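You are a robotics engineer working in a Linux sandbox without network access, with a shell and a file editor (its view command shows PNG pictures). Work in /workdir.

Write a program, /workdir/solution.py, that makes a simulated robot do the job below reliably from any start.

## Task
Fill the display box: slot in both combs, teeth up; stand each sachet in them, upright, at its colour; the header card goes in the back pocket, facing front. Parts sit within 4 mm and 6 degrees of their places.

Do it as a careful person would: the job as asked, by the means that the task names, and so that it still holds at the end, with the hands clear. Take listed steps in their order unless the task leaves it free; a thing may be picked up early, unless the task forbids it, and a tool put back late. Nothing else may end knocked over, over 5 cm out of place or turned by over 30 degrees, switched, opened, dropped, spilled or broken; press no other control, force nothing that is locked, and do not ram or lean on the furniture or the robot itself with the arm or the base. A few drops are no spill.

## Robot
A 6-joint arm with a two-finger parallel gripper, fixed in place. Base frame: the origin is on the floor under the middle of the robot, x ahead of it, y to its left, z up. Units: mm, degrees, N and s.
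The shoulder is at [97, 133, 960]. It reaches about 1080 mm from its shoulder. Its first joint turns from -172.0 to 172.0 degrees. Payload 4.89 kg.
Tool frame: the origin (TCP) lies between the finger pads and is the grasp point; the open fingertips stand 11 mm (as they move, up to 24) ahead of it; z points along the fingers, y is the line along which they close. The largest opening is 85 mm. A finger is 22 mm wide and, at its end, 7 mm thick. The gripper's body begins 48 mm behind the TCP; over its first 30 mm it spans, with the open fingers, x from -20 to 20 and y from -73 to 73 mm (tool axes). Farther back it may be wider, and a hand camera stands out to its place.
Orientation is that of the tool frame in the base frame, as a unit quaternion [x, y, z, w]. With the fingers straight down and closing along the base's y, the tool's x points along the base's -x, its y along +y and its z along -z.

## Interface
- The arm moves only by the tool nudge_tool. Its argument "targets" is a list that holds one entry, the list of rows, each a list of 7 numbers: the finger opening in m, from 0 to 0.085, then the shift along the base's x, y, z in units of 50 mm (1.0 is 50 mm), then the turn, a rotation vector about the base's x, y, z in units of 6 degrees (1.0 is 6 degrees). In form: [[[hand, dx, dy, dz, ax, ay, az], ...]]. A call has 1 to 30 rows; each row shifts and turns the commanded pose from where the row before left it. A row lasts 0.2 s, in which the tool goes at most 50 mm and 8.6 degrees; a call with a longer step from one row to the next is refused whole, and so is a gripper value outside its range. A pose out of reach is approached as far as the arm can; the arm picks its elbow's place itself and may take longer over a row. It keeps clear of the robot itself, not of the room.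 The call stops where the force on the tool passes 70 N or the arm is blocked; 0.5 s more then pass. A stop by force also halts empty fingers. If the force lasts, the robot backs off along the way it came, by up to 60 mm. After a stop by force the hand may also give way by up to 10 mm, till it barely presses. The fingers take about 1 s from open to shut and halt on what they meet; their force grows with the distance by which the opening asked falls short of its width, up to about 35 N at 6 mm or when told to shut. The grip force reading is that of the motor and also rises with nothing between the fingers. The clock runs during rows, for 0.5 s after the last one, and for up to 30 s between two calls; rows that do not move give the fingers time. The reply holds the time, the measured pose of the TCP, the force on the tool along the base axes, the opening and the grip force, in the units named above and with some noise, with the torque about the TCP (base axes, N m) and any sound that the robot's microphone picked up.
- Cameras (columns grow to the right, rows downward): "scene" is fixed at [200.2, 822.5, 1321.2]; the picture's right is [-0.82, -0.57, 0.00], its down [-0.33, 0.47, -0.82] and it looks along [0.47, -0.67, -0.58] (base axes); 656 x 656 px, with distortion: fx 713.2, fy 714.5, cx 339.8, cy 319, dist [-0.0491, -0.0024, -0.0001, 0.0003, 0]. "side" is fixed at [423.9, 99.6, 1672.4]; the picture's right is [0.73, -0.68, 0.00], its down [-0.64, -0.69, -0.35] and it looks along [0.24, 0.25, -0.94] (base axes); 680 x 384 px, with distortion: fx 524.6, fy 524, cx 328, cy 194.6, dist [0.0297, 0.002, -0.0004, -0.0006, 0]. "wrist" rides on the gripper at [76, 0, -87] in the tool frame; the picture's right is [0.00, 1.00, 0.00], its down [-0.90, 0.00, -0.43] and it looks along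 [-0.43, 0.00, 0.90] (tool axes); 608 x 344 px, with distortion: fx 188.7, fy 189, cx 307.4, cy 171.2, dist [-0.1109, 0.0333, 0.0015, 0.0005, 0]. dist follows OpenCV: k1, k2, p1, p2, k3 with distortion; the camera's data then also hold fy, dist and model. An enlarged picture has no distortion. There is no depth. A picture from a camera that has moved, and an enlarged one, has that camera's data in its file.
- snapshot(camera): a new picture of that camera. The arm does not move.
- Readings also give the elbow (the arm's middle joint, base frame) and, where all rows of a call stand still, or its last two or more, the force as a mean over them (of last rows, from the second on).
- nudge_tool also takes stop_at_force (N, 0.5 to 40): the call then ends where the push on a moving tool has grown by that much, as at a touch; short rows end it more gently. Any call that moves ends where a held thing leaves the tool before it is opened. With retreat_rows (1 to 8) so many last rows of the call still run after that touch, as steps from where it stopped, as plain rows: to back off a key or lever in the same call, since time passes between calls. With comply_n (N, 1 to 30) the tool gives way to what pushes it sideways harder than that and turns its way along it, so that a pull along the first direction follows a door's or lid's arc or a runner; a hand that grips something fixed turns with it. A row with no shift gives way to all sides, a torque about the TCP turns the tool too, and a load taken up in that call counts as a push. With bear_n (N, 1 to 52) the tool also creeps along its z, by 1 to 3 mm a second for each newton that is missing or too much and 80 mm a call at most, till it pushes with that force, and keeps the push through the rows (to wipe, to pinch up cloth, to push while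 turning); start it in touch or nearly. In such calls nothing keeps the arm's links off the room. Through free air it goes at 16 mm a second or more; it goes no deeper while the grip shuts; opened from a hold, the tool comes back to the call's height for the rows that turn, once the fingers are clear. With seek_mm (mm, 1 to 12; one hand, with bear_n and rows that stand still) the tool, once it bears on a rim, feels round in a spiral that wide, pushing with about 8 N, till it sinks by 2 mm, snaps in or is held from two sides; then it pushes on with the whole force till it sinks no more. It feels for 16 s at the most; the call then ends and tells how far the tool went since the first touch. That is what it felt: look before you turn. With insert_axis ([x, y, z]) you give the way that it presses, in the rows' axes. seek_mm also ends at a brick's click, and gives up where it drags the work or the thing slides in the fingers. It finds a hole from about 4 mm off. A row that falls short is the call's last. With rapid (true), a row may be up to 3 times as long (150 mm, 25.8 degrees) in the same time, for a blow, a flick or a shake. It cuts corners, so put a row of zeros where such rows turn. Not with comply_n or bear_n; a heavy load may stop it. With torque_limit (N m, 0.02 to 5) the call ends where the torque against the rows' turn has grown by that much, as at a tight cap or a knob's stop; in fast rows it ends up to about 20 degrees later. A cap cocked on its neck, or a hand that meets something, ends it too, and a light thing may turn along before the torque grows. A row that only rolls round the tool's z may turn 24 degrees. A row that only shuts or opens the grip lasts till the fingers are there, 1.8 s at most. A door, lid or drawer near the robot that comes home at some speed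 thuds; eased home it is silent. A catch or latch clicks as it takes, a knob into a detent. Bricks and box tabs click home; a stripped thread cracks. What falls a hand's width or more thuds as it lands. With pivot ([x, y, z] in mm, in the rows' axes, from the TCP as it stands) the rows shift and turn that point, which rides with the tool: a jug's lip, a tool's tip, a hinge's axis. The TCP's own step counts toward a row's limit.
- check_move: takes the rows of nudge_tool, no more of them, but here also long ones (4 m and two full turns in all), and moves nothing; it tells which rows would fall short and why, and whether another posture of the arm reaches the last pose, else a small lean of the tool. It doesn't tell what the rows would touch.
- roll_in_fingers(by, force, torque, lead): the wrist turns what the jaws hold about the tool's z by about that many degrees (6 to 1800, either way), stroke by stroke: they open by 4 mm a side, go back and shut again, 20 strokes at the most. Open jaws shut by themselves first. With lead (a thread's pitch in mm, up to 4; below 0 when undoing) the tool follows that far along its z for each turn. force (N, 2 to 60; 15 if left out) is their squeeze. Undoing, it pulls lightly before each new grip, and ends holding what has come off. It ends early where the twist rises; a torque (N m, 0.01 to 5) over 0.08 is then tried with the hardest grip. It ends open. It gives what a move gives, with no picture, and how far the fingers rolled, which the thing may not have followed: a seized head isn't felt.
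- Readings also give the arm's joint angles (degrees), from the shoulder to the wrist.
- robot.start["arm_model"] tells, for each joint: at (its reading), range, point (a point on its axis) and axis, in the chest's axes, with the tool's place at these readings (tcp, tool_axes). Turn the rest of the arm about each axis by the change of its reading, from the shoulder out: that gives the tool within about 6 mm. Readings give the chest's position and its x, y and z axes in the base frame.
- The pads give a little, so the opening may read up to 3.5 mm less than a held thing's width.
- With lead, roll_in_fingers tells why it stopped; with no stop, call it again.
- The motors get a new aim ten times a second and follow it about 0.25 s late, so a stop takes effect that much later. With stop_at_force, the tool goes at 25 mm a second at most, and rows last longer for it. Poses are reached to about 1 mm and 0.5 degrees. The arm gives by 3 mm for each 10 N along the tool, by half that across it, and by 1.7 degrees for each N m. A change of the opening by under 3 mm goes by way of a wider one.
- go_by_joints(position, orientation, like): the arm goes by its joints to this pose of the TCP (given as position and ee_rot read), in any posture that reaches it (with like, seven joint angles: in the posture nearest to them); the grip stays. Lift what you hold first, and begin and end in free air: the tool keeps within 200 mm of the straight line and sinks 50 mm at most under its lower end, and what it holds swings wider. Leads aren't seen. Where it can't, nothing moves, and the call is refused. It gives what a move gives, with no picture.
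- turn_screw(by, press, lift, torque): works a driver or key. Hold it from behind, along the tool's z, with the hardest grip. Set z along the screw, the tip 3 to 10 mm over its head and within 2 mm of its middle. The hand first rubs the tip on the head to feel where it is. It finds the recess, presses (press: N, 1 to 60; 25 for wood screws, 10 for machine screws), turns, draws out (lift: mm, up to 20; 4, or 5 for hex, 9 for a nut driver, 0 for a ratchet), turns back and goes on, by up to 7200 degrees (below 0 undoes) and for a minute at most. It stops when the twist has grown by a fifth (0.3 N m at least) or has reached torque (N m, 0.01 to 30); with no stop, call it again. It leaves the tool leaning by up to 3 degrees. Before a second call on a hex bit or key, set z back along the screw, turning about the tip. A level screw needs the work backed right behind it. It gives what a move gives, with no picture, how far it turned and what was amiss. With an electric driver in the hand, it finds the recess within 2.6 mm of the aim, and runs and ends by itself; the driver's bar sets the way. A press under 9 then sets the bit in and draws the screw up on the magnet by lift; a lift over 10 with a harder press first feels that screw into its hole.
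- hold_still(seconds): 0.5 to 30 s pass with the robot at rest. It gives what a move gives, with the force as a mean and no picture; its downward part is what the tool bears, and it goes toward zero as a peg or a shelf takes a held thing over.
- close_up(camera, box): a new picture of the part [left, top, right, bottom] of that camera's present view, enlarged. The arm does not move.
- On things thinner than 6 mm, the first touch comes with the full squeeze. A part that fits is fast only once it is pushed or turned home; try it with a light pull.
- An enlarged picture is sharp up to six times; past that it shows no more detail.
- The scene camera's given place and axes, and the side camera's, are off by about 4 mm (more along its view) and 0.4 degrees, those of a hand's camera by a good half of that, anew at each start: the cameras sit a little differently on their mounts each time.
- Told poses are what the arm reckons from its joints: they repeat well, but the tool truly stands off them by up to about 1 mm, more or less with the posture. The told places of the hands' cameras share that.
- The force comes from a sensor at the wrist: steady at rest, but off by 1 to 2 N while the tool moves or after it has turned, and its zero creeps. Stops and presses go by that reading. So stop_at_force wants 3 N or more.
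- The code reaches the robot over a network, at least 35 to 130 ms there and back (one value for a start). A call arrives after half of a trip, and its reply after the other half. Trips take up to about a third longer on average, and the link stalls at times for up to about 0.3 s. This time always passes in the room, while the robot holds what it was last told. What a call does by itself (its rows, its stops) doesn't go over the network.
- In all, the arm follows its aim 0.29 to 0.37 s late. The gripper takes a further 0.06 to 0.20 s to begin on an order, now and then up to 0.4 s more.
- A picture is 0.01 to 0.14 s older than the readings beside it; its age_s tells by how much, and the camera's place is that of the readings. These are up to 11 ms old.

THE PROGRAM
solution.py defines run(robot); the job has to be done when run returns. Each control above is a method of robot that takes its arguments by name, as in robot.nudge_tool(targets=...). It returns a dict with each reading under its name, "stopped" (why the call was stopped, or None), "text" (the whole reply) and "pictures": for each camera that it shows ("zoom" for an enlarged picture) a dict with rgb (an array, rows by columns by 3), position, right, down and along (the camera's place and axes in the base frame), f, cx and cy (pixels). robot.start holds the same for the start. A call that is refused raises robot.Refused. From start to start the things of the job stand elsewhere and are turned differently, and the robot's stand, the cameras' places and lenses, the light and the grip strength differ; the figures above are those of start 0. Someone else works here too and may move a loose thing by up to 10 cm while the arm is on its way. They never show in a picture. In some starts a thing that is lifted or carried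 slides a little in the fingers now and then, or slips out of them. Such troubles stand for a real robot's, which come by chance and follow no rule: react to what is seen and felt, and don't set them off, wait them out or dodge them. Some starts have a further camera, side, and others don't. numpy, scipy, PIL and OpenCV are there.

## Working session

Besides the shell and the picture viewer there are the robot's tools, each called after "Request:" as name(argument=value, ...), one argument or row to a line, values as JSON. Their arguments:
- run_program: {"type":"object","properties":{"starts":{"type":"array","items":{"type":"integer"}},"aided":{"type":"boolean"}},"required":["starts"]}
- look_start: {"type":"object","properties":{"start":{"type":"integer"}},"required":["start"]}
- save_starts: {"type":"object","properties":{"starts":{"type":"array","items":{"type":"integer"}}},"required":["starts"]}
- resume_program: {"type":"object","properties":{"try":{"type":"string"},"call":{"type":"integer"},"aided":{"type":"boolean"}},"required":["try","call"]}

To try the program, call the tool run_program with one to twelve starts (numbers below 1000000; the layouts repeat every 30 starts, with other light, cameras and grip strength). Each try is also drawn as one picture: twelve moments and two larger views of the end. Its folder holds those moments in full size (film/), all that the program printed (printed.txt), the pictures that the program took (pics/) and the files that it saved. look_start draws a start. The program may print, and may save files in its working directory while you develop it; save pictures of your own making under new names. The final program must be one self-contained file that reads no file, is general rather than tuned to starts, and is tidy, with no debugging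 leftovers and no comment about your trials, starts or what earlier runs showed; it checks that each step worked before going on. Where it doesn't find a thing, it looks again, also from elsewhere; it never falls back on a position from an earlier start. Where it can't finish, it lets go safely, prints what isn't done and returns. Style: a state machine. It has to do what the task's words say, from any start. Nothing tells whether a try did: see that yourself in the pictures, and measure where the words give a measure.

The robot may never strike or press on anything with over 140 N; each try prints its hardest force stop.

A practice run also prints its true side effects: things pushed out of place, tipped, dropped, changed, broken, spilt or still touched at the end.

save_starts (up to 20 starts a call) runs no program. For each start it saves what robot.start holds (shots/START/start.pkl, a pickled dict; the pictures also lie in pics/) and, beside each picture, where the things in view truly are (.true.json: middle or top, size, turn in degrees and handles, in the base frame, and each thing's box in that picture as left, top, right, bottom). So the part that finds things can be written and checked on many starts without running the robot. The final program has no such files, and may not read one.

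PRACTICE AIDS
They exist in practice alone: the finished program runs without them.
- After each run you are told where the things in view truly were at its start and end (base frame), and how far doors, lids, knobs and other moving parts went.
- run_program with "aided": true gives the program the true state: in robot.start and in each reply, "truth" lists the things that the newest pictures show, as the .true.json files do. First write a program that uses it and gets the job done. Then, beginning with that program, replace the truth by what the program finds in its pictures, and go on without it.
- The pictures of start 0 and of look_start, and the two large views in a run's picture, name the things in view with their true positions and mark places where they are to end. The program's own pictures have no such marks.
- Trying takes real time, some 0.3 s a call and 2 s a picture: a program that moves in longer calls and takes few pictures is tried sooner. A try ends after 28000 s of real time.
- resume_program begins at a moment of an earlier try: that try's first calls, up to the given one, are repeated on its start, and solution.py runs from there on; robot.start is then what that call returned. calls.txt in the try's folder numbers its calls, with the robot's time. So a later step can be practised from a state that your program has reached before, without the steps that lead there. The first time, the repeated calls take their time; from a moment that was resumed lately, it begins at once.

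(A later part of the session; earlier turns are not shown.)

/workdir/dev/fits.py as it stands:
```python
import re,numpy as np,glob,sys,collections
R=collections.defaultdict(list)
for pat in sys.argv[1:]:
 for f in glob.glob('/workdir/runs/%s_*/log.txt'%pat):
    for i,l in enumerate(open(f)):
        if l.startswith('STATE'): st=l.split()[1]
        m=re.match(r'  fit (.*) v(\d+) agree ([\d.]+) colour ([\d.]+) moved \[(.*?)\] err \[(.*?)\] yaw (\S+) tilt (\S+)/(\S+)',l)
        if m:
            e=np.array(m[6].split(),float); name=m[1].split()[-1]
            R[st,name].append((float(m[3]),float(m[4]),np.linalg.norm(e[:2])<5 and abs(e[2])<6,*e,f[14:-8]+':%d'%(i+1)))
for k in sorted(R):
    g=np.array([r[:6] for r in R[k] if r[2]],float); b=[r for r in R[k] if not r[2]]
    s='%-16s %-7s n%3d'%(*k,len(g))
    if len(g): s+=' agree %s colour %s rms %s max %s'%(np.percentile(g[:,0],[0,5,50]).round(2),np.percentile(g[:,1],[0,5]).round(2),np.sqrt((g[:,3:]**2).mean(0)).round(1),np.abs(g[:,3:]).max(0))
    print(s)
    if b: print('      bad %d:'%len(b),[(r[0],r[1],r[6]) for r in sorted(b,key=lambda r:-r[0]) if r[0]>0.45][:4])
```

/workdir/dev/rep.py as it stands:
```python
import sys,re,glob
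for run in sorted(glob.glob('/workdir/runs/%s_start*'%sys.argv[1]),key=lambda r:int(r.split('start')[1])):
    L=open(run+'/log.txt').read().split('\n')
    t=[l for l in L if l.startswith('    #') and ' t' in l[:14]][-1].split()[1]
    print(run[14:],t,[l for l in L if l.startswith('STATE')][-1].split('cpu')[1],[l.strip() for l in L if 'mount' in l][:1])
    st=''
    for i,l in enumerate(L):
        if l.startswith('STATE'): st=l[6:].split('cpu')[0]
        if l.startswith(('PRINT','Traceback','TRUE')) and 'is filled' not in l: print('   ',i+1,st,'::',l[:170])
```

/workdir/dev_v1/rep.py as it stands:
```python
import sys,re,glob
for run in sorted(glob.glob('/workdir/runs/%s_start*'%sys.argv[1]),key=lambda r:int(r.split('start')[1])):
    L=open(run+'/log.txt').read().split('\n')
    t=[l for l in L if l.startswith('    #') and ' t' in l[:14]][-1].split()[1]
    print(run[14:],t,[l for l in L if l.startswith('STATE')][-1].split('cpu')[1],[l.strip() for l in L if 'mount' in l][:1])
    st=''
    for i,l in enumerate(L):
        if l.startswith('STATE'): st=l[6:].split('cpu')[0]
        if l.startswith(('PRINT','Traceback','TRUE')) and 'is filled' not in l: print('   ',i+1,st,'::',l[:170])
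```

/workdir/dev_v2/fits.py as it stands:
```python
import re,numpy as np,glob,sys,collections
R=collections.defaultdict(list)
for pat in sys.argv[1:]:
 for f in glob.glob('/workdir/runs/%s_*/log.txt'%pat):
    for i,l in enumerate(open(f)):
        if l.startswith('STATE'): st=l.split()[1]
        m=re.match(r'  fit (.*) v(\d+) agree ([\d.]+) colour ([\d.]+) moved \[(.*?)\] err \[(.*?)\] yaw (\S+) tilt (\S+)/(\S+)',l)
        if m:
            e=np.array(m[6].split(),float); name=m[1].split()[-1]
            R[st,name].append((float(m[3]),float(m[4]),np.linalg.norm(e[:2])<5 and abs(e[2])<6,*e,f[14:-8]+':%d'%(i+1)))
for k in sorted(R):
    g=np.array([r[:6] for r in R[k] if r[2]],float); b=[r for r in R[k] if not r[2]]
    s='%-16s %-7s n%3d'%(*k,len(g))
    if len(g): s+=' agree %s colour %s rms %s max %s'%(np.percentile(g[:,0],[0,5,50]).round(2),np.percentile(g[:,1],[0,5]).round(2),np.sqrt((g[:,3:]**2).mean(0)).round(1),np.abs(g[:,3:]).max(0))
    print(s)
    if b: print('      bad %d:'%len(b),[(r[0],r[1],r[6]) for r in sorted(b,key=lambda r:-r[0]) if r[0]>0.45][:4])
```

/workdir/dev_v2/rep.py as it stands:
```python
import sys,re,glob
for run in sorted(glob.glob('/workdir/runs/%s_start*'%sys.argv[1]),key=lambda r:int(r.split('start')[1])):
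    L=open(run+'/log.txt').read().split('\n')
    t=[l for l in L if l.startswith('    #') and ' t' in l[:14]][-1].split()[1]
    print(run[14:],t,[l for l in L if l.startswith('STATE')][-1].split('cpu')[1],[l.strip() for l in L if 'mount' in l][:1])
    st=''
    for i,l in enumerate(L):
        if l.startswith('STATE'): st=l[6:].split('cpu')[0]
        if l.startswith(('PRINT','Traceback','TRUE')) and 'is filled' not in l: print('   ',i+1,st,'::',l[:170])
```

Request:
run_program(
  starts=[25,26,27,28,29,1,4,32,33,42,31,43],
  aided=true,
)

```text
start 25: the program ran to its end; ended at 466 s after 257 calls; force stops 0; side effects: none; picture: runs/014_start25/film.png
truly, at the start (base frame, mm): display box middle [736.0, 438.0, 748.0], turned -44.0 degrees; card comb middle [690.0, 277.0, 745.0], turned -36.0 degrees; card comb middle [711.0, 306.0, 745.0], turned -36.0 degrees; mint sachet middle [851.0, 329.0, 764.0], turned 30.0 degrees; mint sachet middle [491.0, 572.0, 764.0], turned 36.0 degrees; mint sachet middle [897.0, 248.0, 764.0], turned 30.0 degrees; chamomile sachet middle [527.0, 521.0, 764.0], turned 36.0 degrees; chamomile sachet middle [882.0, 275.0, 764.0], turned 30.0 degrees; chamomile sachet middle [473.0, 597.0, 764.0], turned 36.0 degrees; hibiscus sachet middle [866.0, 302.0, 764.0], turned 30.0 degrees; hibiscus sachet middle [509.0, 547.0, 764.0], turned 36.0 degrees; hibiscus sachet middle [545.0, 496.0, 764.0], turned 36.0 degrees; header card middle [652.0, 645.0, 791.0], turned -53.0 degrees
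truly, at the end (base frame, mm): display box middle [734.0, 440.0, 748.0], turned -44.0 degrees; card comb middle [752.0, 459.0, 745.0], turned -44.0 degrees; card comb middle [711.0, 415.0, 745.0], turned -43.0 degrees; mint sachet middle [701.0, 467.0, 776.0], turned 46.0 degrees; mint sachet middle [684.0, 483.0, 776.0], turned 46.0 degrees; mint sachet middle [669.0, 497.0, 776.0], turned 46.0 degrees; chamomile sachet middle [747.0, 423.0, 776.0], turned 46.0 degrees; chamomile sachet middle [717.0, 452.0, 776.0], turned 46.0 degrees; chamomile sachet middle [731.0, 438.0, 776.0], turned 46.0 degrees; hibiscus sachet middle [794.0, 378.0, 776.0], turned 46.0 degrees; hibiscus sachet middle [777.0, 394.0, 776.0], turned 46.0 degrees; hibiscus sachet middle [763.0, 408.0, 776.0], turned 46.0 degrees; header card middle [776.0, 484.0, 791.0], turned -44.0 degrees; card rack middle [662.0, 652.0, 733.0], turned 37.0 degrees; sachet rack middle [510.0, 545.0, 734.0], turned -55.0 degrees; comb rack middle [700.0, 291.0, 728.0], turned 54.0 degrees
truly, parts that move: crimping iron jaw turns from 16 (shut) to 0 (open) degrees: 16 at the start, 16 to 16 on the way, 16 at the end

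start 26: the program ran to its end; ended at 470 s after 261 calls; force stops 0; side effects: none; picture: runs/014_start26/film.png
truly, at the start (base frame, mm): display box middle [756.0, 370.0, 748.0], turned -37.0 degrees; card comb middle [704.0, 211.0, 745.0], turned -42.0 degrees; card comb middle [729.0, 237.0, 745.0], turned -42.0 degrees; mint sachet middle [865.0, 256.0, 764.0], turned 30.0 degrees; mint sachet middle [530.0, 515.0, 764.0], turned 32.0 degrees; mint sachet middle [911.0, 176.0, 764.0], turned 30.0 degrees; chamomile sachet middle [563.0, 462.0, 764.0], turned 32.0 degrees; chamomile sachet middle [896.0, 203.0, 764.0], turned 30.0 degrees; chamomile sachet middle [514.0, 541.0, 764.0], turned 32.0 degrees; hibiscus sachet middle [880.0, 229.0, 764.0], turned 30.0 degrees; hibiscus sachet middle [546.0, 489.0, 764.0], turned 32.0 degrees; hibiscus sachet middle [579.0, 436.0, 764.0], turned 32.0 degrees; header card middle [644.0, 564.0, 791.0], turned -59.0 degrees; comb rack middle [716.0, 224.0, 728.0], turned 48.0 degrees; sachet rack middle [546.0, 489.0, 734.0], turned -58.0 degrees
truly, at the end (base frame, mm): display box middle [755.0, 372.0, 748.0], turned -37.0 degrees; card comb middle [770.0, 394.0, 745.0], turned -37.0 degrees; card comb middle [734.0, 346.0, 745.0], turned -37.0 degrees; mint sachet middle [700.0, 410.0, 776.0], turned 53.0 degrees; mint sachet middle [717.0, 395.0, 776.0], turned 53.0 degrees; mint sachet middle [684.0, 421.0, 776.0], turned 53.0 degrees; chamomile sachet middle [768.0, 359.0, 776.0], turned 53.0 degrees; chamomile sachet middle [735.0, 382.0, 776.0], turned 53.0 degrees; chamomile sachet middle [752.0, 369.0, 776.0], turned 53.0 degrees; hibiscus sachet middle [804.0, 331.0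, 776.0], turned 53.0 degrees; hibiscus sachet middle [821.0, 318.0, 776.0], turned 53.0 degrees; hibiscus sachet middle [786.0, 344.0, 776.0], turned 53.0 degrees; header card middle [792.0, 421.0, 791.0], turned -37.0 degrees; card rack middle [643.0, 563.0, 733.0], turned 31.0 degrees; sachet rack middle [546.0, 489.0, 734.0], turned -59.0 degrees; comb rack middle [716.0, 224.0, 728.0], turned 48.0 degrees
truly, parts that move: crimping iron jaw turns from 16 (shut) to 0 (open) degrees: 16 at the start, 16 to 16 on the way, 16 at the end

start 27: the program ran to its end; ended at 468 s after 257 calls; force stops 0; side effects: none; picture: runs/014_start27/film.png
truly, at the start (base frame, mm): display box middle [699.0, 384.0, 748.0], turned -43.0 degrees; card comb middle [536.0, 302.0, 745.0], turned -46.0 degrees; card comb middle [562.0, 327.0, 745.0], turned -46.0 degrees; mint sachet middle [812.0, 267.0, 764.0], turned 68.0 degrees; mint sachet middle [454.0, 541.0, 764.0], turned 41.0 degrees; mint sachet middle [899.0, 232.0, 764.0], turned 68.0 degrees; chamomile sachet middle [494.0, 494.0, 764.0], turned 41.0 degrees; chamomile sachet middle [870.0, 244.0, 764.0], turned 68.0 degrees; chamomile sachet middle [434.0, 564.0, 764.0], turned 41.0 degrees; hibiscus sachet middle [841.0, 255.0, 764.0], turned 68.0 degrees; hibiscus sachet middle [474.0, 517.0, 764.0], turned 41.0 degrees; hibiscus sachet middle [515.0, 470.0, 764.0], turned 41.0 degrees; header card middle [542.0, 604.0, 791.0], turned -52.0 degrees; sachet rack middle [474.0, 517.0, 734.0], turned -49.0 degrees
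truly, at the end (base frame, mm): display box middle [697.0, 386.0, 748.0], turned -43.0 degrees; card comb middle [714.0, 405.0, 745.0], turned -43.0 degrees; card comb middle [673.0, 361.0, 745.0], turned -43.0 degrees; mint sachet middle [645.0, 429.0, 776.0], turned 47.0 degrees; mint sachet middle [631.0, 443.0, 776.0], turned 47.0 degrees; mint sachet middle [661.0, 412.0, 776.0], turned 47.0 degrees; chamomile sachet middle [676.0, 400.0, 776.0], turned 47.0 degrees; chamomile sachet middle [709.0, 369.0, 776.0], turned 47.0 degrees; chamomile sachet middle [695.0, 384.0, 776.0], turned 47.0 degrees; hibiscus sachet middle [756.0, 324.0, 776.0], turned 47.0 degrees; hibiscus sachet middle [740.0, 340.0, 776.0], turned 47.0 degrees; hibiscus sachet middle [724.0, 356.0, 776.0], turned 47.0 degrees; header card middle [739.0, 432.0, 791.0], turned -43.0 degrees; crimping iron cord middle [773.0, 575.0, 729.0]; comb rack middle [549.0, 314.0, 728.0], turned 44.0 degrees; sachet rack middle [856.0, 249.0, 734.0], turned -22.0 degrees

start 28: the program ran to its end; ended at 463 s after 264 calls; force stops 0; side effects: none; picture: runs/014_start28/film.png
truly, at the start (base frame, mm): display box middle [748.0, 454.0, 748.0], turned -43.0 degrees; card comb middle [646.0, 353.0, 745.0], turned -51.0 degrees; card comb middle [674.0, 376.0, 745.0], turned -51.0 degrees; mint sachet middle [859.0, 330.0, 764.0], turned 67.0 degrees; mint sachet middle [520.0, 609.0, 764.0], turned 41.0 degrees; mint sachet middle [945.0, 293.0, 764.0], turned 67.0 degrees; chamomile sachet middle [560.0, 563.0, 764.0], turned 41.0 degrees; chamomile sachet middle [916.0, 305.0, 764.0], turned 67.0 degrees; chamomile sachet middle [499.0, 632.0, 764.0], turned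 41.0 degrees; hibiscus sachet middle [888.0, 317.0, 764.0], turned 67.0 degrees; hibiscus sachet middle [540.0, 586.0, 764.0], turned 41.0 degrees; hibiscus sachet middle [581.0, 539.0, 764.0], turned 41.0 degrees; header card middle [627.0, 668.0, 791.0], turned -46.0 degrees
truly, at the end (base frame, mm): display box middle [747.0, 456.0, 748.0], turned -43.0 degrees; card comb middle [724.0, 430.0, 745.0], turned -43.0 degrees; card comb middle [765.0, 475.0, 745.0], turned -43.0 degrees; mint sachet middle [698.0, 498.0, 776.0], turned 47.0 degrees; mint sachet middle [714.0, 482.0, 776.0], turned 47.0 degrees; mint sachet middle [681.0, 511.0, 776.0], turned 47.0 degrees; chamomile sachet middle [759.0, 439.0, 776.0], turned 47.0 degrees; chamomile sachet middle [728.0, 467.0, 776.0], turned 47.0 degrees; chamomile sachet middle [744.0, 453.0, 776.0], turned 47.0 degrees; hibiscus sachet middle [792.0, 409.0, 776.0], turned 46.0 degrees; hibiscus sachet middle [807.0, 394.0, 776.0], turned 46.0 degrees; hibiscus sachet middle [775.0, 423.0, 776.0], turned 47.0 degrees; header card middle [788.0, 500.0, 791.0], turned -43.0 degrees; sachet rack middle [904.0, 310.0, 734.0], turned -23.0 degrees; comb rack middle [659.0, 364.0, 728.0], turned 39.0 degrees; crimping iron plug middle [1064.0, 421.0, 764.0], turned -135.0 degrees
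truly, parts that move: crimping iron jaw turns from 16 (shut) to 0 (open) degrees: 16 at the start, 16 to 16 on the way, 16 at the end

start 29: the program ran to its end; ended at 452 s after 255 calls; force stops 0; side effects: none; picture: runs/014_start29/film.png
truly, at the start (base frame, mm): display box middle [692.0, 389.0, 748.0], turned -46.0 degrees; card comb middle [639.0, 225.0, 745.0], turned -43.0 degrees; card comb middle [663.0, 251.0, 745.0], turned -43.0 degrees; mint sachet middle [829.0, 317.0, 764.0], turned 37.0 degrees; mint sachet middle [428.0, 510.0, 764.0], turned 63.0 degrees; mint sachet middle [885.0, 243.0, 764.0], turned 37.0 degrees; chamomile sachet middle [484.0, 482.0, 764.0], turned 63.0 degrees; chamomile sachet middle [866.0, 268.0, 764.0], turned 37.0 degrees; chamomile sachet middle [401.0, 524.0, 764.0], turned 63.0 degrees; hibiscus sachet middle [847.0, 293.0, 764.0], turned 37.0 degrees; hibiscus sachet middle [456.0, 496.0, 764.0], turned 63.0 degrees; hibiscus sachet middle [511.0, 468.0, 764.0], turned 63.0 degrees; header card middle [564.0, 573.0, 791.0], turned -60.0 degrees; sachet rack middle [456.0, 496.0, 734.0], turned -27.0 degrees; card rack middle [562.0, 572.0, 733.0], turned 30.0 degrees; comb rack middle [651.0, 238.0, 728.0], turned 47.0 degrees
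truly, at the end (base frame, mm): display box middle [690.0, 391.0, 748.0], turned -45.0 degrees; card comb middle [666.0, 368.0, 745.0], turned -45.0 degrees; card comb middle [708.0, 410.0, 745.0], turned -45.0 degrees; mint sachet middle [655.0, 421.0, 776.0], turned 45.0 degrees; mint sachet middle [641.0, 436.0, 776.0], turned 45.0 degrees; mint sachet middle [626.0, 452.0, 776.0], turned 45.0 degrees; chamomile sachet middle [702.0, 374.0, 776.0], turned 45.0 degrees; chamomile sachet middle [672.0, 404.0, 776.0], turned 45.0 degrees; chamomile sachet middle [687.0, 389.0, 776.0], turned 44.0 degrees; hibiscus sachet middle [747.0, 328.0, 776.0], turned 45.0 degrees; hibiscus sachet middle [733.0, 343.0, 776.0], turned 45.0 degrees; hibiscus sachet middle [718.0, 359.0, 776.0], turned 45.0 degrees; header card middle [733.0, 434.0, 791.0], turned -46.0 degrees; sachet rack middle [857.0, 280.0, 734.0], turned -54.0 degrees; comb rack middle [651.0, 238.0, 728.0], turned 47.0 degrees; crimping iron plug middle [993.0, 350.0, 764.0], turned -135.0 degrees
truly, parts that move: crimping iron jaw turns from 16 (shut) to 0 (open) degrees: 16 at the start, 16 to 16 on the way, 16 at the end

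start 1: the program ran to its end; ended at 406 s after 202 calls; force stops 0; side effects: none; picture: runs/014_start1/film.png
truly, at the start (base frame, mm): display box middle [833.0, 386.0, 748.0], turned -47.0 degrees; card comb middle [701.0, 252.0, 745.0], turned -44.0 degrees; card comb middle [726.0, 278.0, 745.0], turned -44.0 degrees; mint sachet middle [841.0, 158.0, 764.0], turned 51.0 degrees; mint sachet middle [570.0, 445.0, 764.0], turned 43.0 degrees; mint sachet middle [913.0, 99.0, 764.0], turned 51.0 degrees; chamomile sachet middle [612.0, 399.0, 764.0], turned 43.0 degrees; chamomile sachet middle [889.0, 119.0, 764.0], turned 51.0 degrees; chamomile sachet middle [549.0, 467.0, 764.0], turned 43.0 degrees; hibiscus sachet middle [865.0, 138.0, 764.0], turned 51.0 degrees; hibiscus sachet middle [591.0, 422.0, 764.0], turned 43.0 degrees; hibiscus sachet middle [634.0, 377.0, 764.0], turned 43.0 degrees; header card middle [641.0, 526.0, 791.0], turned -63.0 degrees; comb rack middle [714.0, 265.0, 728.0], turned 46.0 degrees; sachet rack middle [591.0, 422.0, 734.0], turned -47.0 degrees
truly, at the end (base frame, mm): display box middle [833.0, 386.0, 748.0], turned -47.0 degrees; card comb middle [852.0, 404.0, 745.0], turned -47.0 degrees; card comb middle [808.0, 363.0, 759.0], turned -47.0 degrees; mint sachet middle [841.0, 158.0, 764.0], turned 51.0 degrees; mint sachet middle [570.0, 445.0, 764.0], turned 43.0 degrees; mint sachet middle [913.0, 99.0, 764.0], turned 51.0 degrees; chamomile sachet middle [612.0, 399.0, 764.0], turned 43.0 degrees; chamomile sachet middle [889.0, 119.0, 764.0], turned 51.0 degrees; chamomile sachet middle [549.0, 467.0, 764.0], turned 43.0 degrees; hibiscus sachet middle [865.0, 138.0, 764.0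], turned 51.0 degrees; hibiscus sachet middle [591.0, 422.0, 764.0], turned 43.0 degrees; hibiscus sachet middle [634.0, 377.0, 764.0], turned 43.0 degrees; header card middle [878.0, 429.0, 791.0], turned -47.0 degrees; comb rack middle [713.0, 265.0, 728.0], turned 46.0 degrees; sachet rack middle [877.0, 128.0, 734.0], turned -39.0 degrees; crimping iron plug middle [1135.0, 350.0, 764.0], turned -135.0 degrees
truly, parts that move: crimping iron jaw turns from 16 (shut) to 0 (open) degrees: 16 at the start, 16 to 16 on the way, 16 at the end

start 4: the program ran to its end; ended at 494 s after 276 calls; force stops 0; side effects: none; picture: runs/014_start4/film.png
truly, at the start (base frame, mm): display box middle [824.0, 370.0, 748.0], turned -44.0 degrees; card comb middle [705.0, 274.0, 745.0], turned -43.0 degrees; card comb middle [729.0, 300.0, 745.0], turned -43.0 degrees; mint sachet middle [898.0, 223.0, 764.0], turned 56.0 degrees; mint sachet middle [557.0, 454.0, 764.0], turned 56.0 degrees; mint sachet middle [976.0, 172.0, 764.0], turned 56.0 degrees; chamomile sachet middle [608.0, 420.0, 764.0], turned 56.0 degrees; chamomile sachet middle [950.0, 189.0, 764.0], turned 56.0 degrees; chamomile sachet middle [531.0, 472.0, 764.0], turned 56.0 degrees; hibiscus sachet middle [924.0, 206.0, 764.0], turned 56.0 degrees; hibiscus sachet middle [583.0, 437.0, 764.0], turned 56.0 degrees; hibiscus sachet middle [634.0, 402.0, 764.0], turned 56.0 degrees; header card middle [653.0, 539.0, 791.0], turned -22.0 degrees
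truly, at the end (base frame, mm): display box middle [823.0, 371.0, 748.0], turned -44.0 degrees; card comb middle [841.0, 390.0, 745.0], turned -44.0 degrees; card comb middle [799.0, 347.0, 745.0], turned -44.0 degrees; mint sachet middle [789.0, 399.0, 776.0], turned 47.0 degrees; mint sachet middle [774.0, 414.0, 776.0], turned 46.0 degrees; mint sachet middle [757.0, 428.0, 776.0], turned 46.0 degrees; chamomile sachet middle [803.0, 385.0, 776.0], turned 46.0 degrees; chamomile sachet middle [834.0, 355.0, 776.0], turned 46.0 degrees; chamomile sachet middle [819.0, 370.0, 776.0], turned 46.0 degrees; hibiscus sachet middle [866.0, 324.0, 776.0], turned 46.0 degrees; hibiscus sachet middle [882.0, 309.0, 776.0], turned 46.0 degrees; hibiscus sachet middle [851.0, 339.0, 776.0], turned 46.0 degrees; header card middle [864.0, 416.0, 791.0], turned -44.0 degrees; sachet rack middle [940.0, 195.0, 734.0], turned -34.0 degrees; comb rack middle [717.0, 287.0, 728.0], turned 47.0 degrees; crimping iron plug middle [1135.0, 350.0, 764.0], turned -135.0 degrees

start 32: the program ran to its end; ended at 453 s after 253 calls; force stops 0; side effects: none; picture: runs/014_start32/film.png
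truly, at the start (base frame, mm): display box middle [766.0, 433.0, 748.0], turned -43.0 degrees; card comb middle [685.0, 291.0, 745.0], turned -45.0 degrees; card comb middle [711.0, 317.0, 745.0], turned -45.0 degrees; mint sachet middle [844.0, 306.0, 764.0], turned 56.0 degrees; mint sachet middle [557.0, 576.0, 764.0], turned 35.0 degrees; mint sachet middle [921.0, 254.0, 764.0], turned 56.0 degrees; chamomile sachet middle [592.0, 526.0, 764.0], turned 35.0 degrees; chamomile sachet middle [895.0, 271.0, 764.0], turned 56.0 degrees; chamomile sachet middle [539.0, 602.0, 764.0], turned 35.0 degrees; hibiscus sachet middle [870.0, 289.0, 764.0], turned 56.0 degrees; hibiscus sachet middle [575.0, 551.0, 764.0], turned 35.0 degrees; hibiscus sachet middle [610.0, 500.0, 764.0], turned 35.0 degrees; header card middle [642.0, 629.0, 791.0], turned -45.0 degrees; sachet rack middle [575.0, 551.0, 734.0], turned -55.0 degrees; comb rack middle [698.0, 304.0, 728.0], turned 45.0 degrees; card rack middle [641.0, 628.0, 733.0], turned 45.0 degrees
truly, at the end (base frame, mm): display box middle [764.0, 435.0, 748.0], turned -43.0 degrees; card comb middle [781.0, 454.0, 745.0], turned -43.0 degrees; card comb middle [740.0, 410.0, 745.0], turned -43.0 degrees; mint sachet middle [698.0, 491.0, 776.0], turned 47.0 degrees; mint sachet middle [728.0, 463.0, 776.0], turned 47.0 degrees; mint sachet middle [713.0, 477.0, 776.0], turned 47.0 degrees; chamomile sachet middle [761.0, 432.0, 776.0], turned 47.0 degrees; chamomile sachet middle [744.0, 448.0, 776.0], turned 47.0 degrees; chamomile sachet middle [776.0, 418.0, 776.0], turned 47.0 degrees; hibiscus sachet middle [824.0, 374.0, 776.0], turned 47.0 degrees; hibiscus sachet middle [808.0, 388.0, 776.0], turned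 47.0 degrees; hibiscus sachet middle [792.0, 403.0, 776.0], turned 47.0 degrees; header card middle [806.0, 481.0, 791.0], turned -43.0 degrees; sachet rack middle [882.0, 280.0, 734.0], turned -34.0 degrees; comb rack middle [698.0, 304.0, 728.0], turned 46.0 degrees; crimping iron plug middle [1064.0, 421.0, 764.0], turned -135.0 degrees

start 33: the program ran to its end; ended at 453 s after 253 calls; force stops 0; side effects: none; picture: runs/014_start33/film.png
truly, at the start (base frame, mm): display box middle [682.0, 446.0, 748.0], turned -39.0 degrees; card comb middle [633.0, 287.0, 745.0], turned -44.0 degrees; card comb middle [659.0, 313.0, 745.0], turned -44.0 degrees; mint sachet middle [769.0, 332.0, 764.0], turned 46.0 degrees; mint sachet middle [454.0, 586.0, 764.0], turned 39.0 degrees; mint sachet middle [835.0, 267.0, 764.0], turned 46.0 degrees; chamomile sachet middle [493.0, 537.0, 764.0], turned 39.0 degrees; chamomile sachet middle [813.0, 288.0, 764.0], turned 46.0 degrees; chamomile sachet middle [435.0, 610.0, 764.0], turned 39.0 degrees; hibiscus sachet middle [791.0, 310.0, 764.0], turned 46.0 degrees; hibiscus sachet middle [474.0, 561.0, 764.0], turned 39.0 degrees; hibiscus sachet middle [513.0, 513.0, 764.0], turned 39.0 degrees; header card middle [565.0, 655.0, 791.0], turned -43.0 degrees; sachet rack middle [474.0, 561.0, 734.0], turned -51.0 degrees; card rack middle [564.0, 654.0, 733.0], turned 47.0 degrees
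truly, at the end (base frame, mm): display box middle [681.0, 449.0, 748.0], turned -39.0 degrees; card comb middle [660.0, 423.0, 745.0], turned -39.0 degrees; card comb middle [698.0, 469.0, 745.0], turned -39.0 degrees; mint sachet middle [646.0, 473.0, 776.0], turned 51.0 degrees; mint sachet middle [627.0, 487.0, 776.0], turned 51.0 degrees; mint sachet middle [613.0, 500.0, 776.0], turned 51.0 degrees; chamomile sachet middle [696.0, 432.0, 776.0], turned 51.0 degrees; chamomile sachet middle [661.0, 460.0, 776.0], turned 51.0 degrees; chamomile sachet middle [679.0, 447.0, 776.0], turned 51.0 degrees; hibiscus sachet middle [746.0, 392.0, 776.0], turned 51.0 degrees; hibiscus sachet middle [728.0, 405.0, 776.0], turned 51.0 degrees; hibiscus sachet middle [713.0, 419.0, 776.0], turned 51.0 degrees; header card middle [720.0, 497.0, 791.0], turned -39.0 degrees; sachet rack middle [802.0, 299.0, 734.0], turned -45.0 degrees; comb rack middle [647.0, 301.0, 728.0], turned 46.0 degrees; crimping iron plug middle [993.0, 421.0, 764.0], turned -135.0 degrees
truly, parts that move: crimping iron jaw turns from 16 (shut) to 0 (open) degrees: 16 at the start, 16 to 16 on the way, 16 at the end

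start 42: the program ran to its end; ended at 459 s after 263 calls; force stops 0; side effects: none; picture: runs/014_start42/film.png
truly, at the start (base frame, mm): display box middle [810.0, 339.0, 748.0], turned -48.0 degrees; card comb middle [694.0, 248.0, 745.0], turned -53.0 degrees; card comb middle [722.0, 270.0, 745.0], turned -53.0 degrees; mint sachet middle [862.0, 186.0, 764.0], turned 38.0 degrees; mint sachet middle [574.0, 483.0, 764.0], turned 9.0 degrees; mint sachet middle [919.0, 112.0, 764.0], turned 38.0 degrees; chamomile sachet middle [584.0, 421.0, 764.0], turned 9.0 degrees; chamomile sachet middle [900.0, 137.0, 764.0], turned 38.0 degrees; chamomile sachet middle [569.0, 513.0, 764.0], turned 9.0 degrees; hibiscus sachet middle [881.0, 161.0, 764.0], turned 38.0 degrees; hibiscus sachet middle [579.0, 452.0, 764.0], turned 9.0 degrees; hibiscus sachet middle [589.0, 391.0, 764.0], turned 9.0 degrees; header card middle [648.0, 565.0, 791.0], turned -53.0 degrees; sachet rack middle [579.0, 452.0, 734.0], turned -81.0 degrees; comb rack middle [708.0, 259.0, 728.0], turned 37.0 degrees; card rack middle [647.0, 564.0, 733.0], turned 37.0 degrees
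truly, at the end (base frame, mm): display box middle [808.0, 341.0, 748.0], turned -47.0 degrees; card comb middle [783.0, 319.0, 745.0], turned -47.0 degrees; card comb middle [827.0, 360.0, 745.0], turned -47.0 degrees; mint sachet middle [761.0, 388.0, 776.0], turned 43.0 degrees; mint sachet middle [776.0, 372.0, 776.0], turned 43.0 degrees; mint sachet middle [746.0, 403.0, 776.0], turned 43.0 degrees; chamomile sachet middle [819.0, 324.0, 776.0], turned 43.0 degrees; chamomile sachet middle [790.0, 355.0, 776.0], turned 43.0 degrees; chamomile sachet middle [806.0, 340.0, 776.0], turned 43.0 degrees; hibiscus sachet middle [863.0, 276.0, 776.0], turned 43.0 degrees; hibiscus sachet middle [847.0, 293.0, 776.0], turned 43.0 degrees; hibiscus sachet middle [835.0, 308.0, 776.0], turned 43.0 degrees; header card middle [853.0, 384.0, 791.0], turned -48.0 degrees; comb rack middle [708.0, 259.0, 728.0], turned 37.0 degrees; crimping iron cord middle [879.0, 539.0, 729.0]; sachet rack middle [890.0, 149.0, 734.0], turned -52.0 degrees
truly, parts that move: crimping iron jaw turns from 16 (shut) to 0 (open) degrees: 16 at the start, 16 to 16 on the way, 16 at the end

start 31: the program ran to its end; ended at 476 s after 253 calls; force stops 0; side effects: none; picture: runs/014_start31/film.png
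truly, at the start (base frame, mm): display box middle [833.0, 387.0, 748.0], turned -47.0 degrees; card comb middle [701.0, 253.0, 745.0], turned -44.0 degrees; card comb middle [726.0, 279.0, 745.0], turned -44.0 degrees; mint sachet middle [841.0, 158.0, 764.0], turned 51.0 degrees; mint sachet middle [570.0, 445.0, 764.0], turned 43.0 degrees; mint sachet middle [913.0, 100.0, 764.0], turned 51.0 degrees; chamomile sachet middle [612.0, 400.0, 764.0], turned 43.0 degrees; chamomile sachet middle [889.0, 119.0, 764.0], turned 51.0 degrees; chamomile sachet middle [548.0, 467.0, 764.0], turned 43.0 degrees; hibiscus sachet middle [865.0, 139.0, 764.0], turned 51.0 degrees; hibiscus sachet middle [591.0, 422.0, 764.0], turned 43.0 degrees; hibiscus sachet middle [633.0, 377.0, 764.0], turned 43.0 degrees; header card middle [641.0, 526.0, 791.0], turned -63.0 degrees
truly, at the end (base frame, mm): display box middle [830.0, 388.0, 748.0], turned -47.0 degrees; card comb middle [849.0, 406.0, 745.0], turned -47.0 degrees; card comb middle [805.0, 365.0, 745.0], turned -47.0 degrees; mint sachet middle [769.0, 448.0, 776.0], turned 43.0 degrees; mint sachet middle [798.0, 417.0, 776.0], turned 43.0 degrees; mint sachet middle [782.0, 434.0, 776.0], turned 43.0 degrees; chamomile sachet middle [827.0, 385.0, 776.0], turned 43.0 degrees; chamomile sachet middle [813.0, 401.0, 776.0], turned 43.0 degrees; chamomile sachet middle [841.0, 372.0, 776.0], turned 43.0 degrees; hibiscus sachet middle [886.0, 323.0, 776.0], turned 43.0 degrees; hibiscus sachet middle [870.0, 340.0, 776.0], turned 43.0 degrees; hibiscus sachet middle [855.0, 356.0, 776.0], turned 43.0 degrees; header card middle [875.0, 431.0, 791.0], turned -47.0 degrees; comb rack middle [713.0, 265.0, 728.0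], turned 46.0 degrees; sachet rack middle [877.0, 129.0, 734.0], turned -39.0 degrees; crimping iron plug middle [1135.0, 350.0, 764.0], turned -135.0 degrees

start 43: the program ran to its end; ended at 521 s after 290 calls; force stops 0; side effects: none; picture: runs/014_start43/film.png
truly, at the start (base frame, mm): display box middle [919.0, 387.0, 748.0], turned -37.0 degrees; card comb middle [723.0, 321.0, 745.0], turned -58.0 degrees; card comb middle [754.0, 341.0, 745.0], turned -58.0 degrees; mint sachet middle [871.0, 198.0, 764.0], turned 50.0 degrees; mint sachet middle [616.0, 547.0, 764.0], turned 58.0 degrees; mint sachet middle [942.0, 138.0, 764.0], turned 50.0 degrees; chamomile sachet middle [669.0, 514.0, 764.0], turned 58.0 degrees; chamomile sachet middle [918.0, 158.0, 764.0], turned 50.0 degrees; chamomile sachet middle [590.0, 564.0, 764.0], turned 58.0 degrees; hibiscus sachet middle [894.0, 178.0, 764.0], turned 50.0 degrees; hibiscus sachet middle [642.0, 531.0, 764.0], turned 58.0 degrees; hibiscus sachet middle [695.0, 498.0, 764.0], turned 58.0 degrees; header card middle [722.0, 619.0, 791.0], turned -43.0 degrees; comb rack middle [738.0, 331.0, 728.0], turned 32.0 degrees; sachet rack middle [906.0, 168.0, 734.0], turned -40.0 degrees
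truly, at the end (base frame, mm): display box middle [919.0, 390.0, 748.0], turned -38.0 degrees; card comb middle [934.0, 411.0, 745.0], turned -38.0 degrees; card comb middle [898.0, 363.0, 745.0], turned -38.0 degrees; mint sachet middle [882.0, 412.0, 776.0], turned 52.0 degrees; mint sachet middle [848.0, 440.0, 776.0], turned 52.0 degrees; mint sachet middle [866.0, 426.0, 776.0], turned 52.0 degrees; chamomile sachet middle [914.0, 387.0, 776.0], turned 52.0 degrees; chamomile sachet middle [932.0, 376.0, 776.0], turned 52.0 degrees; chamomile sachet middle [899.0, 400.0, 776.0], turned 52.0 degrees; hibiscus sachet middle [984.0, 334.0, 776.0], turned 52.0 degrees; hibiscus sachet middle [948.0, 361.0, 776.0], turned 52.0 degrees; hibiscus sachet middle [967.0, 347.0, 776.0], turned 52.0 degrees; header card middle [954.0, 438.0, 791.0], turned -38.0 degrees; sachet rack middle [910.0, 166.0, 734.0], turned -42.0 degrees; comb rack middle [741.0, 333.0, 728.0], turned 32.0 degrees; crimping iron plug middle [1170.0, 386.0, 764.0], turned -135.0 degrees
truly, parts that move: crimping iron jaw turns from 16 (shut) to 0 (open) degrees: 16 at the start, 16 to 16 on the way, 16 at the end
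```

```bash
cd /workdir/dev && python3 rep.py 014 | cut -c1-190 | uniq -f2 -c; python3 fits.py 014 | grep -v "bad"
```

```text
      1 014_start1 t405  71 ['mount [1.1, 0.05, 0.18, 0.26, -0.14, -0.01]']
      1     188 check comb | front comb  :: PRINT check: the front comb does not sit right
      1     563 report header card | header card  :: PRINT Not done: front comb, green sachet in slot 1, green sachet in slot 2, green sachet in slot 3, yellow sachet in slot 4, yellow sachet in slo
      1     578 report header card | header card  :: TRUE BAD [235.1   8. ] ['front comb [-0.2  0.  14. ] 3/0', 'green sachet in slot 1 [-148.1  136.9  -12. ] 0/0', 'green sachet in slot 2 [-148.1  
      1 014_start4 t492  36 ['mount [1.63, 1.57, -1.62, 0.0, 0.01, -0.16]']
      1     498 lift red sachet | red sachet in slot 8  :: PRINT lift: stopped in row 3: the held thing left the tool; the commanded pose is now the measured one
      1     714 report header card | header card  :: TRUE ok [2.7 5. ] []
      1 014_start25 t464  32 ['mount [1.71, 0.33, -1.32, 0.08, 0.09, -0.04]']
      1     668 report header card | header card  :: TRUE ok [1.6 4. ] []
      1 014_start26 t468  33 ['mount [-1.6, -0.27, 0.19, 0.39, -0.16, -0.13]']
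      1     680 report header card | header card  :: TRUE ok [3.5 5. ] []
      1 014_start27 t468  32 ['mount [0.83, 1.58, 1.28, -0.03, 0.19, 0.04]']
      1     674 report header card | header card  :: TRUE ok [3.5 5. ] []
      1 014_start28 t461  33 ['mount [-1.68, -0.63, 1.44, 0.07, -0.1, 0.25]']
      1     683 report header card | header card  :: TRUE ok [1.4 4. ] []
      1 014_start29 t450  33 ['mount [-1.62, 2.43, -2.2, -0.19, 0.05, -0.02]']
      1     667 report header card | header card  :: TRUE ok [3.4 5. ] []
      1 014_start31 t474  35 ['mount [2.39, 0.54, 0.13, 0.02, -0.06, -0.09]']
      1     658 report header card | header card  :: TRUE ok [2.5 5. ] []
      1 014_start32 t451  32 ['mount [0.94, 3.01, -2.64, -0.02, -0.04, -0.11]']
      1     660 report header card | header card  :: TRUE ok [2.6 5. ] []
      1 014_start33 t451  32 ['mount [-1.64, 2.3, -4.2, 0.06, -0.22, 0.06]']
      1     661 report header card | header card  :: TRUE ok [1.7 5. ] []
      1 014_start42 t458  35 ['mount [0.07, 0.73, -6.22, 0.14, 0.25, 0.13]']
      1     684 report header card | header card  :: TRUE ok [2.8 5. ] []
      1 014_start43 t518  48 ['mount [-0.31, 2.95, 1.54, 0.3, 0.09, 0.21]']
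      1     127 insert comb | back comb  :: PRINT the comb caught on the way in
      1     174 carry comb | front comb  :: PRINT carry: stopped in row 3: the held thing left the tool; the commanded pose is now the measured one
      1     775 report header card | header card  :: TRUE ok [2.9 5. ] []
approach         card    n 11 agree [0.68 0.69 0.8 ] colour [0.71 0.73] rms [0.4 1.2 0.7] max [0.8 3.  1.4]
approach         comb    n 25 agree [0.65 0.66 0.76] colour [0.61 0.71] rms [0.4 0.6 0.9] max [0.8 1.5 1.6]
approach         sachet  n107 agree [0.73 0.81 0.91] colour [0.  0.2] rms [0.5 0.7 0.8] max [1.5 1.8 2.2]
calibrate_camera box     n180 agree [0.61 0.9  0.96] colour [0.78 0.79] rms [1.4 1.5 2.2] max [4.1 4.9 5.8]
carry            box     n137 agree [0.73 0.8  0.91] colour [0.   0.69] rms [0.6 0.7 0.8] max [1.5 1.5 1.7]
carry            comb    n 24 agree [0.44 0.46 0.66] colour [0.45 0.55] rms [0.4 0.5 0.9] max [0.7 0.9 1.5]
check            box     n137 agree [0.1  0.55 0.88] colour [0.5  0.66] rms [0.8 0.8 0.8] max [2.7 3.2 1.7]
check            card    n  6 agree [0.52 0.6  0.92] colour [0.61 0.65] rms [0.9 1.3 0.6] max [1.6 1.8 0.9]
check            comb    n 23 agree [0.57 0.6  0.79] colour [0.62 0.71] rms [0.5 0.6 1. ] max [1.  1.4 1.7]
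check            sachet  n 99 agree [0.71 0.76 0.88] colour [0.28 0.75] rms [0.7 0.8 0.7] max [3.5 2.8 1.4]
find_box         box     n 12 agree [0.86 0.88 0.9 ] colour [0.82 0.85] rms [1.6 2.  2.7] max [2.2 3.6 5.4]
follow_box       box     n  2 agree [0.96 0.96 0.97] colour [0.95 0.95] rms [0.4 1.  0.7] max [0.6 1.2 0.9]
insert           box     n138 agree [0.56 0.77 0.94] colour [0. 0.] rms [0.5 0.8 0.8] max [1.6 3.4 1.7]
insert           comb    n  1 agree [0.63 0.63 0.63] colour [0.72 0.72] rms [0.1 0.7 0.9] max [0.1 0.7 0.9]
inspect          box     n 18 agree [0.33 0.46 0.92] colour [0.37 0.47] rms [0.8 0.9 0.9] max [2.3 2.3 1.6]
inspect          card    n 13 agree [0.61 0.63 0.9 ] colour [0.56 0.57] rms [1.3 2.1 0.7] max [3.1 4.4 1.6]
inspect          comb    n 23 agree [0.59 0.6  0.85] colour [0.02 0.06] rms [0.6 0.6 0.7] max [1.2 1.3 1.3]
inspect          sachet  n102 agree [0.5  0.59 0.72] colour [0.5  0.67] rms [0.5 1.3 1. ] max [1.5 4.3 2.8]
lift             comb    n 25 agree [0.54 0.6  0.73] colour [0.41 0.48] rms [0.4 0.5 1. ] max [1.  1.3 1.9]
recover          box     n  5 agree [0.81 0.81 0.91] colour [0.72 0.73] rms [0.8 0.6 0.7] max [1.1 0.9 0.9]
recover          comb    n  0
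survey           card    n 34 agree [0.61 0.69 0.83] colour [0. 0.] rms [1.3 1.3 0.9] max [4.7 3.2 2.9]
survey           comb    n 25 agree [0.66 0.67 0.76] colour [0.6  0.72] rms [0.4 0.7 0.5] max [1.  1.7 0.8]
survey           sachet  n174 agree [0.5  0.68 0.83] colour [0.   0.48] rms [1.  1.1 0.7] max [2.8 2.9 1.8]
```

```bash
cd /workdir/runs && sed -n 128,215p 014_start1/log.txt | cut -c1-215 | grep -v "miss "
```

```text
    #40 shot 15 f 237
  fit display box v1 agree 0.91 colour 0.97 moved [-0.   0.1  0.1 -0.  -0.   0.1] err [ 0.4 -0.   1.2] yaw -0.5 tilt 0/0.0
  fit comb v1 agree 0.79 colour 1.00 moved [-0.4  0.1  0.9 -0.1 -0.   0. ] err [-0.2 -0.8  1.7] yaw -0.5 tilt 0/0.1
STATE choose comb | back comb cpu 17
STATE approach comb | front comb cpu 17
  grip (array([ 0.,  0., 43.]), array([180.,  -0.,   0.]), 180)
    #41 t86 n7 d[-126.  -125.9   -0.3] -> [726.9, 276.7, 827.3] F[0.3, -0.1, 0.0] T[0.02, 0.07, -0.02] w22.1 q7 56 
    #42 shot 16 f 238
  fit comb v1 agree 0.74 colour 1.00 moved [ 0.8  0.7  1.   0.   0.  -0.1] err [-0.2  1.1  1.2] yaw -0.3 tilt 0/0.1
STATE grasp comb | front comb cpu 19
    #43 t88 n3 d[ -1.2   0.2 -20. ] -> [725.6, 277.1, 806.9] F[-0.2, 0.1, 0.5] T[-0.01, -0.01, 0.0] w22.1 q7 56 
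    #44 t90 n4 d[ -0.1  -0.  -38.9] -> [725.7, 277.1, 768.9] F[0.1, -0.1, -0.3] T[0.01, 0.01, 0.0] w22.1 q7 56 
    #45 t92 n3 d[0. 0. 0.] -> [725.8, 277.1, 768.8] F[0.4, 0.2, -0.2] T[-0.01, 0.04, 0.01] w4.1 q7 56 
STATE lift comb | front comb cpu 19
    #46 t94 n4 d[ 0.  0. 30.] -> [725.5, 277.2, 797.6] F[0.1, 0.1, -0.5] T[0.01, 0.02, -0.03] w4.1 q7 56 
    #47 shot 17 f 193
  fit comb v1 agree 0.73 colour 0.77 moved [-0.2  0.6 11.2 -0.   0.2 -0.1] err [-0.1  0.2  1.2] yaw -0.6 tilt 0/0.2
    #48 t95 n2 d[-0.1 -0.  34. ] -> [725.5, 276.7, 832.0] F[-0.3, 0.0, -0.7] T[0.03, -0.05, 0.0] w4.1 q7 56 
STATE carry comb | front comb cpu 19
    #49 t97 n5 d[83.4 86.  11.9] -> [808.5, 363.3, 844.3] F[0.3, -0.2, -0.6] T[0.02, 0.04, -0.01] w4.1 q7 64 
    #50 shot 18 f 193
  fit comb v1 agree 0.62 colour 0.84 moved [ 0.3  0.6 11.1  0.  -0.2 -0.2] err [-0.3  0.7  0.9] yaw -0.4 tilt 0/0.1
    #51 shot 19 f 239
  fit display box v1 agree 0.92 colour 0.92 moved [ 0.1  0.   0.  -0.  -0.   0. ] err [ 0.5 -0.   1.3] yaw -0.5 tilt 0/0.0
STATE insert comb | front comb cpu 19
    #52 t99 n3 d[  0.4  -0.4 -19.9] -> [808.4, 362.7, 824.4] F[0.3, -0.1, 0.3] T[0.01, 0.05, 0.02] w4.1 q7 64 
    #53 shot 20 f 220
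  fit display box v1 agree 0.90 colour 0.88 moved [ 0.3  0.1 -0.  -0.  -0.  -0. ] err [0.9 0.1 1.3] yaw -0.5 tilt 0/0.0
    #54 t100 n1 d[ 0.4 -0.2 -0.1] -> [810.0, 362.3, 824.6] F[-0.2, 0.4, 0.1] T[-0.06, -0.01, 0.01] w4.1 q7 64 
    #55 t105 n21 d[ -0.2   0.1 -25.1] -> [809.3, 362.5, 799.7] F[-0.6, 0.7, 3.0] T[-0.16, -0.14, 0.02] w4.1 q7 64 
    #56 t108 n12 d[  0.    0.  -34.1] -> [809.1, 362.2, 783.8] F[0.0, 0.1, -1.4] T[-0.05, 0.03, 0.0] w4.1 q7 64 stopped in row 8: the force on the tool changed by as much as was asked; the commanded pose now lies on
STATE release comb | front comb cpu 19
    #57 t109 n3 d[0. 0. 0.] -> [809.3, 362.3, 784.2] F[0.1, 0.2, -0.3] T[-0.03, 0.0, 0.0] w9.9 q7 64 
    #58 t111 n4 d[ 0. -0. 50.] -> [809.3, 362.5, 834.2] F[0.0, -0.1, -1.0] T[0.0, 0.0, -0.02] w9.9 q7 64 
STATE check comb | front comb cpu 19
    #59 t112 n3 d[-0.6  0.2 -6.2] -> [809.4, 362.5, 828.1] F[0.2, 0.2, -0.3] T[-0.03, 0.04, 0.0] w9.9 q7 64 
    #60 shot 21 f 223
  fit display box v1 agree 0.88 colour 0.96 moved [ 1.1 -0.6  0.  -0.  -0.   0.1] err [ 0.5 -0.6  1.3] yaw -0.4 tilt 0/0.0
  fit comb v1 agree 0.27 colour 0.82 moved [0.8 0.4 0.3 0.2 0.  0.1] err [  2.1  -1.  -12.9] yaw -0.3 tilt 4/0.2
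    #61 t117 n15 d[ 6.7  4.8 38.9] -> [815.0, 367.6, 867.2] F[-3.9, 1.5, 0.6] T[-0.23, -0.53, 0.08] w9.9 q7 -26 
    #62 shot 22 f 484
  fit display box v1 agree 0.85 colour 0.99 moved [-0.2  0.5 -0.4  0.   0.   0. ] err [ 0.4 -0.2  0.9] yaw -0.4 tilt 0/0.0
  fit comb v1 agree 0.11 colour 0.00 moved [ 0.1 -3.1  0.3 -0.2 -0.  -0.1] err [  1.2  -3.9 -13.3] yaw -0.5 tilt 4/0.2
    #63 t123 n28 d[-12.9 -11.8  -0.5] -> [802.0, 354.8, 866.8] F[3.2, -0.9, -1.5] T[0.15, 0.43, -0.08] w9.9 q7 154 
    #64 shot 23 f 484
  fit display box v1 agree 0.82 colour 0.82 moved [ 0.1 -0.6  0.1 -0.  -0.  -0.1] err [ 0.5 -0.8  0.9] yaw -0.5 tilt 0/0.0
  fit comb v1 agree 0.15 colour 1.00 moved [ 1.6 -0.6 -0.3  0.1 -0.  -1.1] err [  2.8  -2.  -13.8] yaw -1.5 tilt 4/0.1
PRINT check: the front comb does not sit right
STATE recover comb | front comb cpu 20
    #65 t125 n4 d[-0.4 -0.5 53.9] -> [801.8, 354.8, 920.9] F[2.6, -0.6, -1.6] T[0.1, 0.33, -0.1] w9.9 q7 154 
    #66 t132 n30 d[40.8 43.1 81. ] -> [843.1, 398.7, 1001.8] F[-3.9, 1.7, 1.3] T[-0.27, -0.53, 0.05] w9.9 q7 -25 
    #67 shot 24 f 213
  fit display box v1 agree 0.96 colour 0.78 moved [ 0.5  0.1 -0.  -0.   0.   0.1] err [ 1.  -0.7  0.9] yaw -0.4 tilt 0/0.0
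    #68 t134 n5 d[-56.   37.3 -41.2] -> [787.5, 435.6, 960.3] F[-4.0, 1.8, 0.7] T[-0.3, -0.54, 0.08] w9.9 q7 -21 
    #69 shot 25 f 451
    #70 t137 n6 d[  90.7 -104.6    0.5] -> [878.1, 330.9, 961.2] F[-4.0, 1.7, 0.5] T[-0.29, -0.52, 0.06] w9.9 q7 -29 
    #71 shot 26 f 456
  fit comb v2 agree 0.29 colour 0.97 moved [-1.   2.8  0.5 -0.2 -0.   0.7] err [  0.8   1.5 -13.1] yaw 0.3 tilt 4/0.2
    #72 t139 n6 d[-62.   36.1 -94.5] -> [816.4, 367.3, 866.4] F[-3.8, 2.2, 1.1] T[-0.33, -0.5, 0.07] w9.9 q7 -26 
    #73 shot 27 f 485
  fit display box v1 agree 0.91 colour 0.99 moved [-0.4  0.7 -0.1 -0.  -0.   0. ] err [0.6 0.  0.8] yaw -0.4 tilt 0/0.0
  fit comb v1 agree 0.10 colour 0.00 moved [ 0.3 -3.1  0.2 -0.  -0.  -0.2] err [  1.6  -3.8 -13.5] yaw -0.6 tilt 4/0.0
    #74 t146 n28 d[-13.2 -11.5  -0.1] -> [803.0, 356.4, 866.5] F[3.0, -0.9, -1.7] T[0.14, 0.39, -0.08] w9.9 q7 154 
    #75 shot 28 f 487
  fit display box v1 agree 0.81 colour 0.82 moved [ 0.  -0.6 -0.1 -0.  -0.  -0.1] err [ 0.6 -0.6  0.7] yaw -0.5 tilt 0/0.0
  fit comb v1 agree 0.20 colour 1.00 moved [-0.6 -0.5 -0.   0.3 -0.  -1. ] err [  0.8  -1.9 -13.8] yaw -1.5 tilt 4/0.3
STATE survey comb | front comb cpu 21
    #76 t152 n25 d[-159.1  183.4  103.9] -> [643.3, 539.3, 970.3] F[-2.2, 1.2, 0.2] T[-0.2, -0.29, 0.03] w84.7 q7 26 
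```

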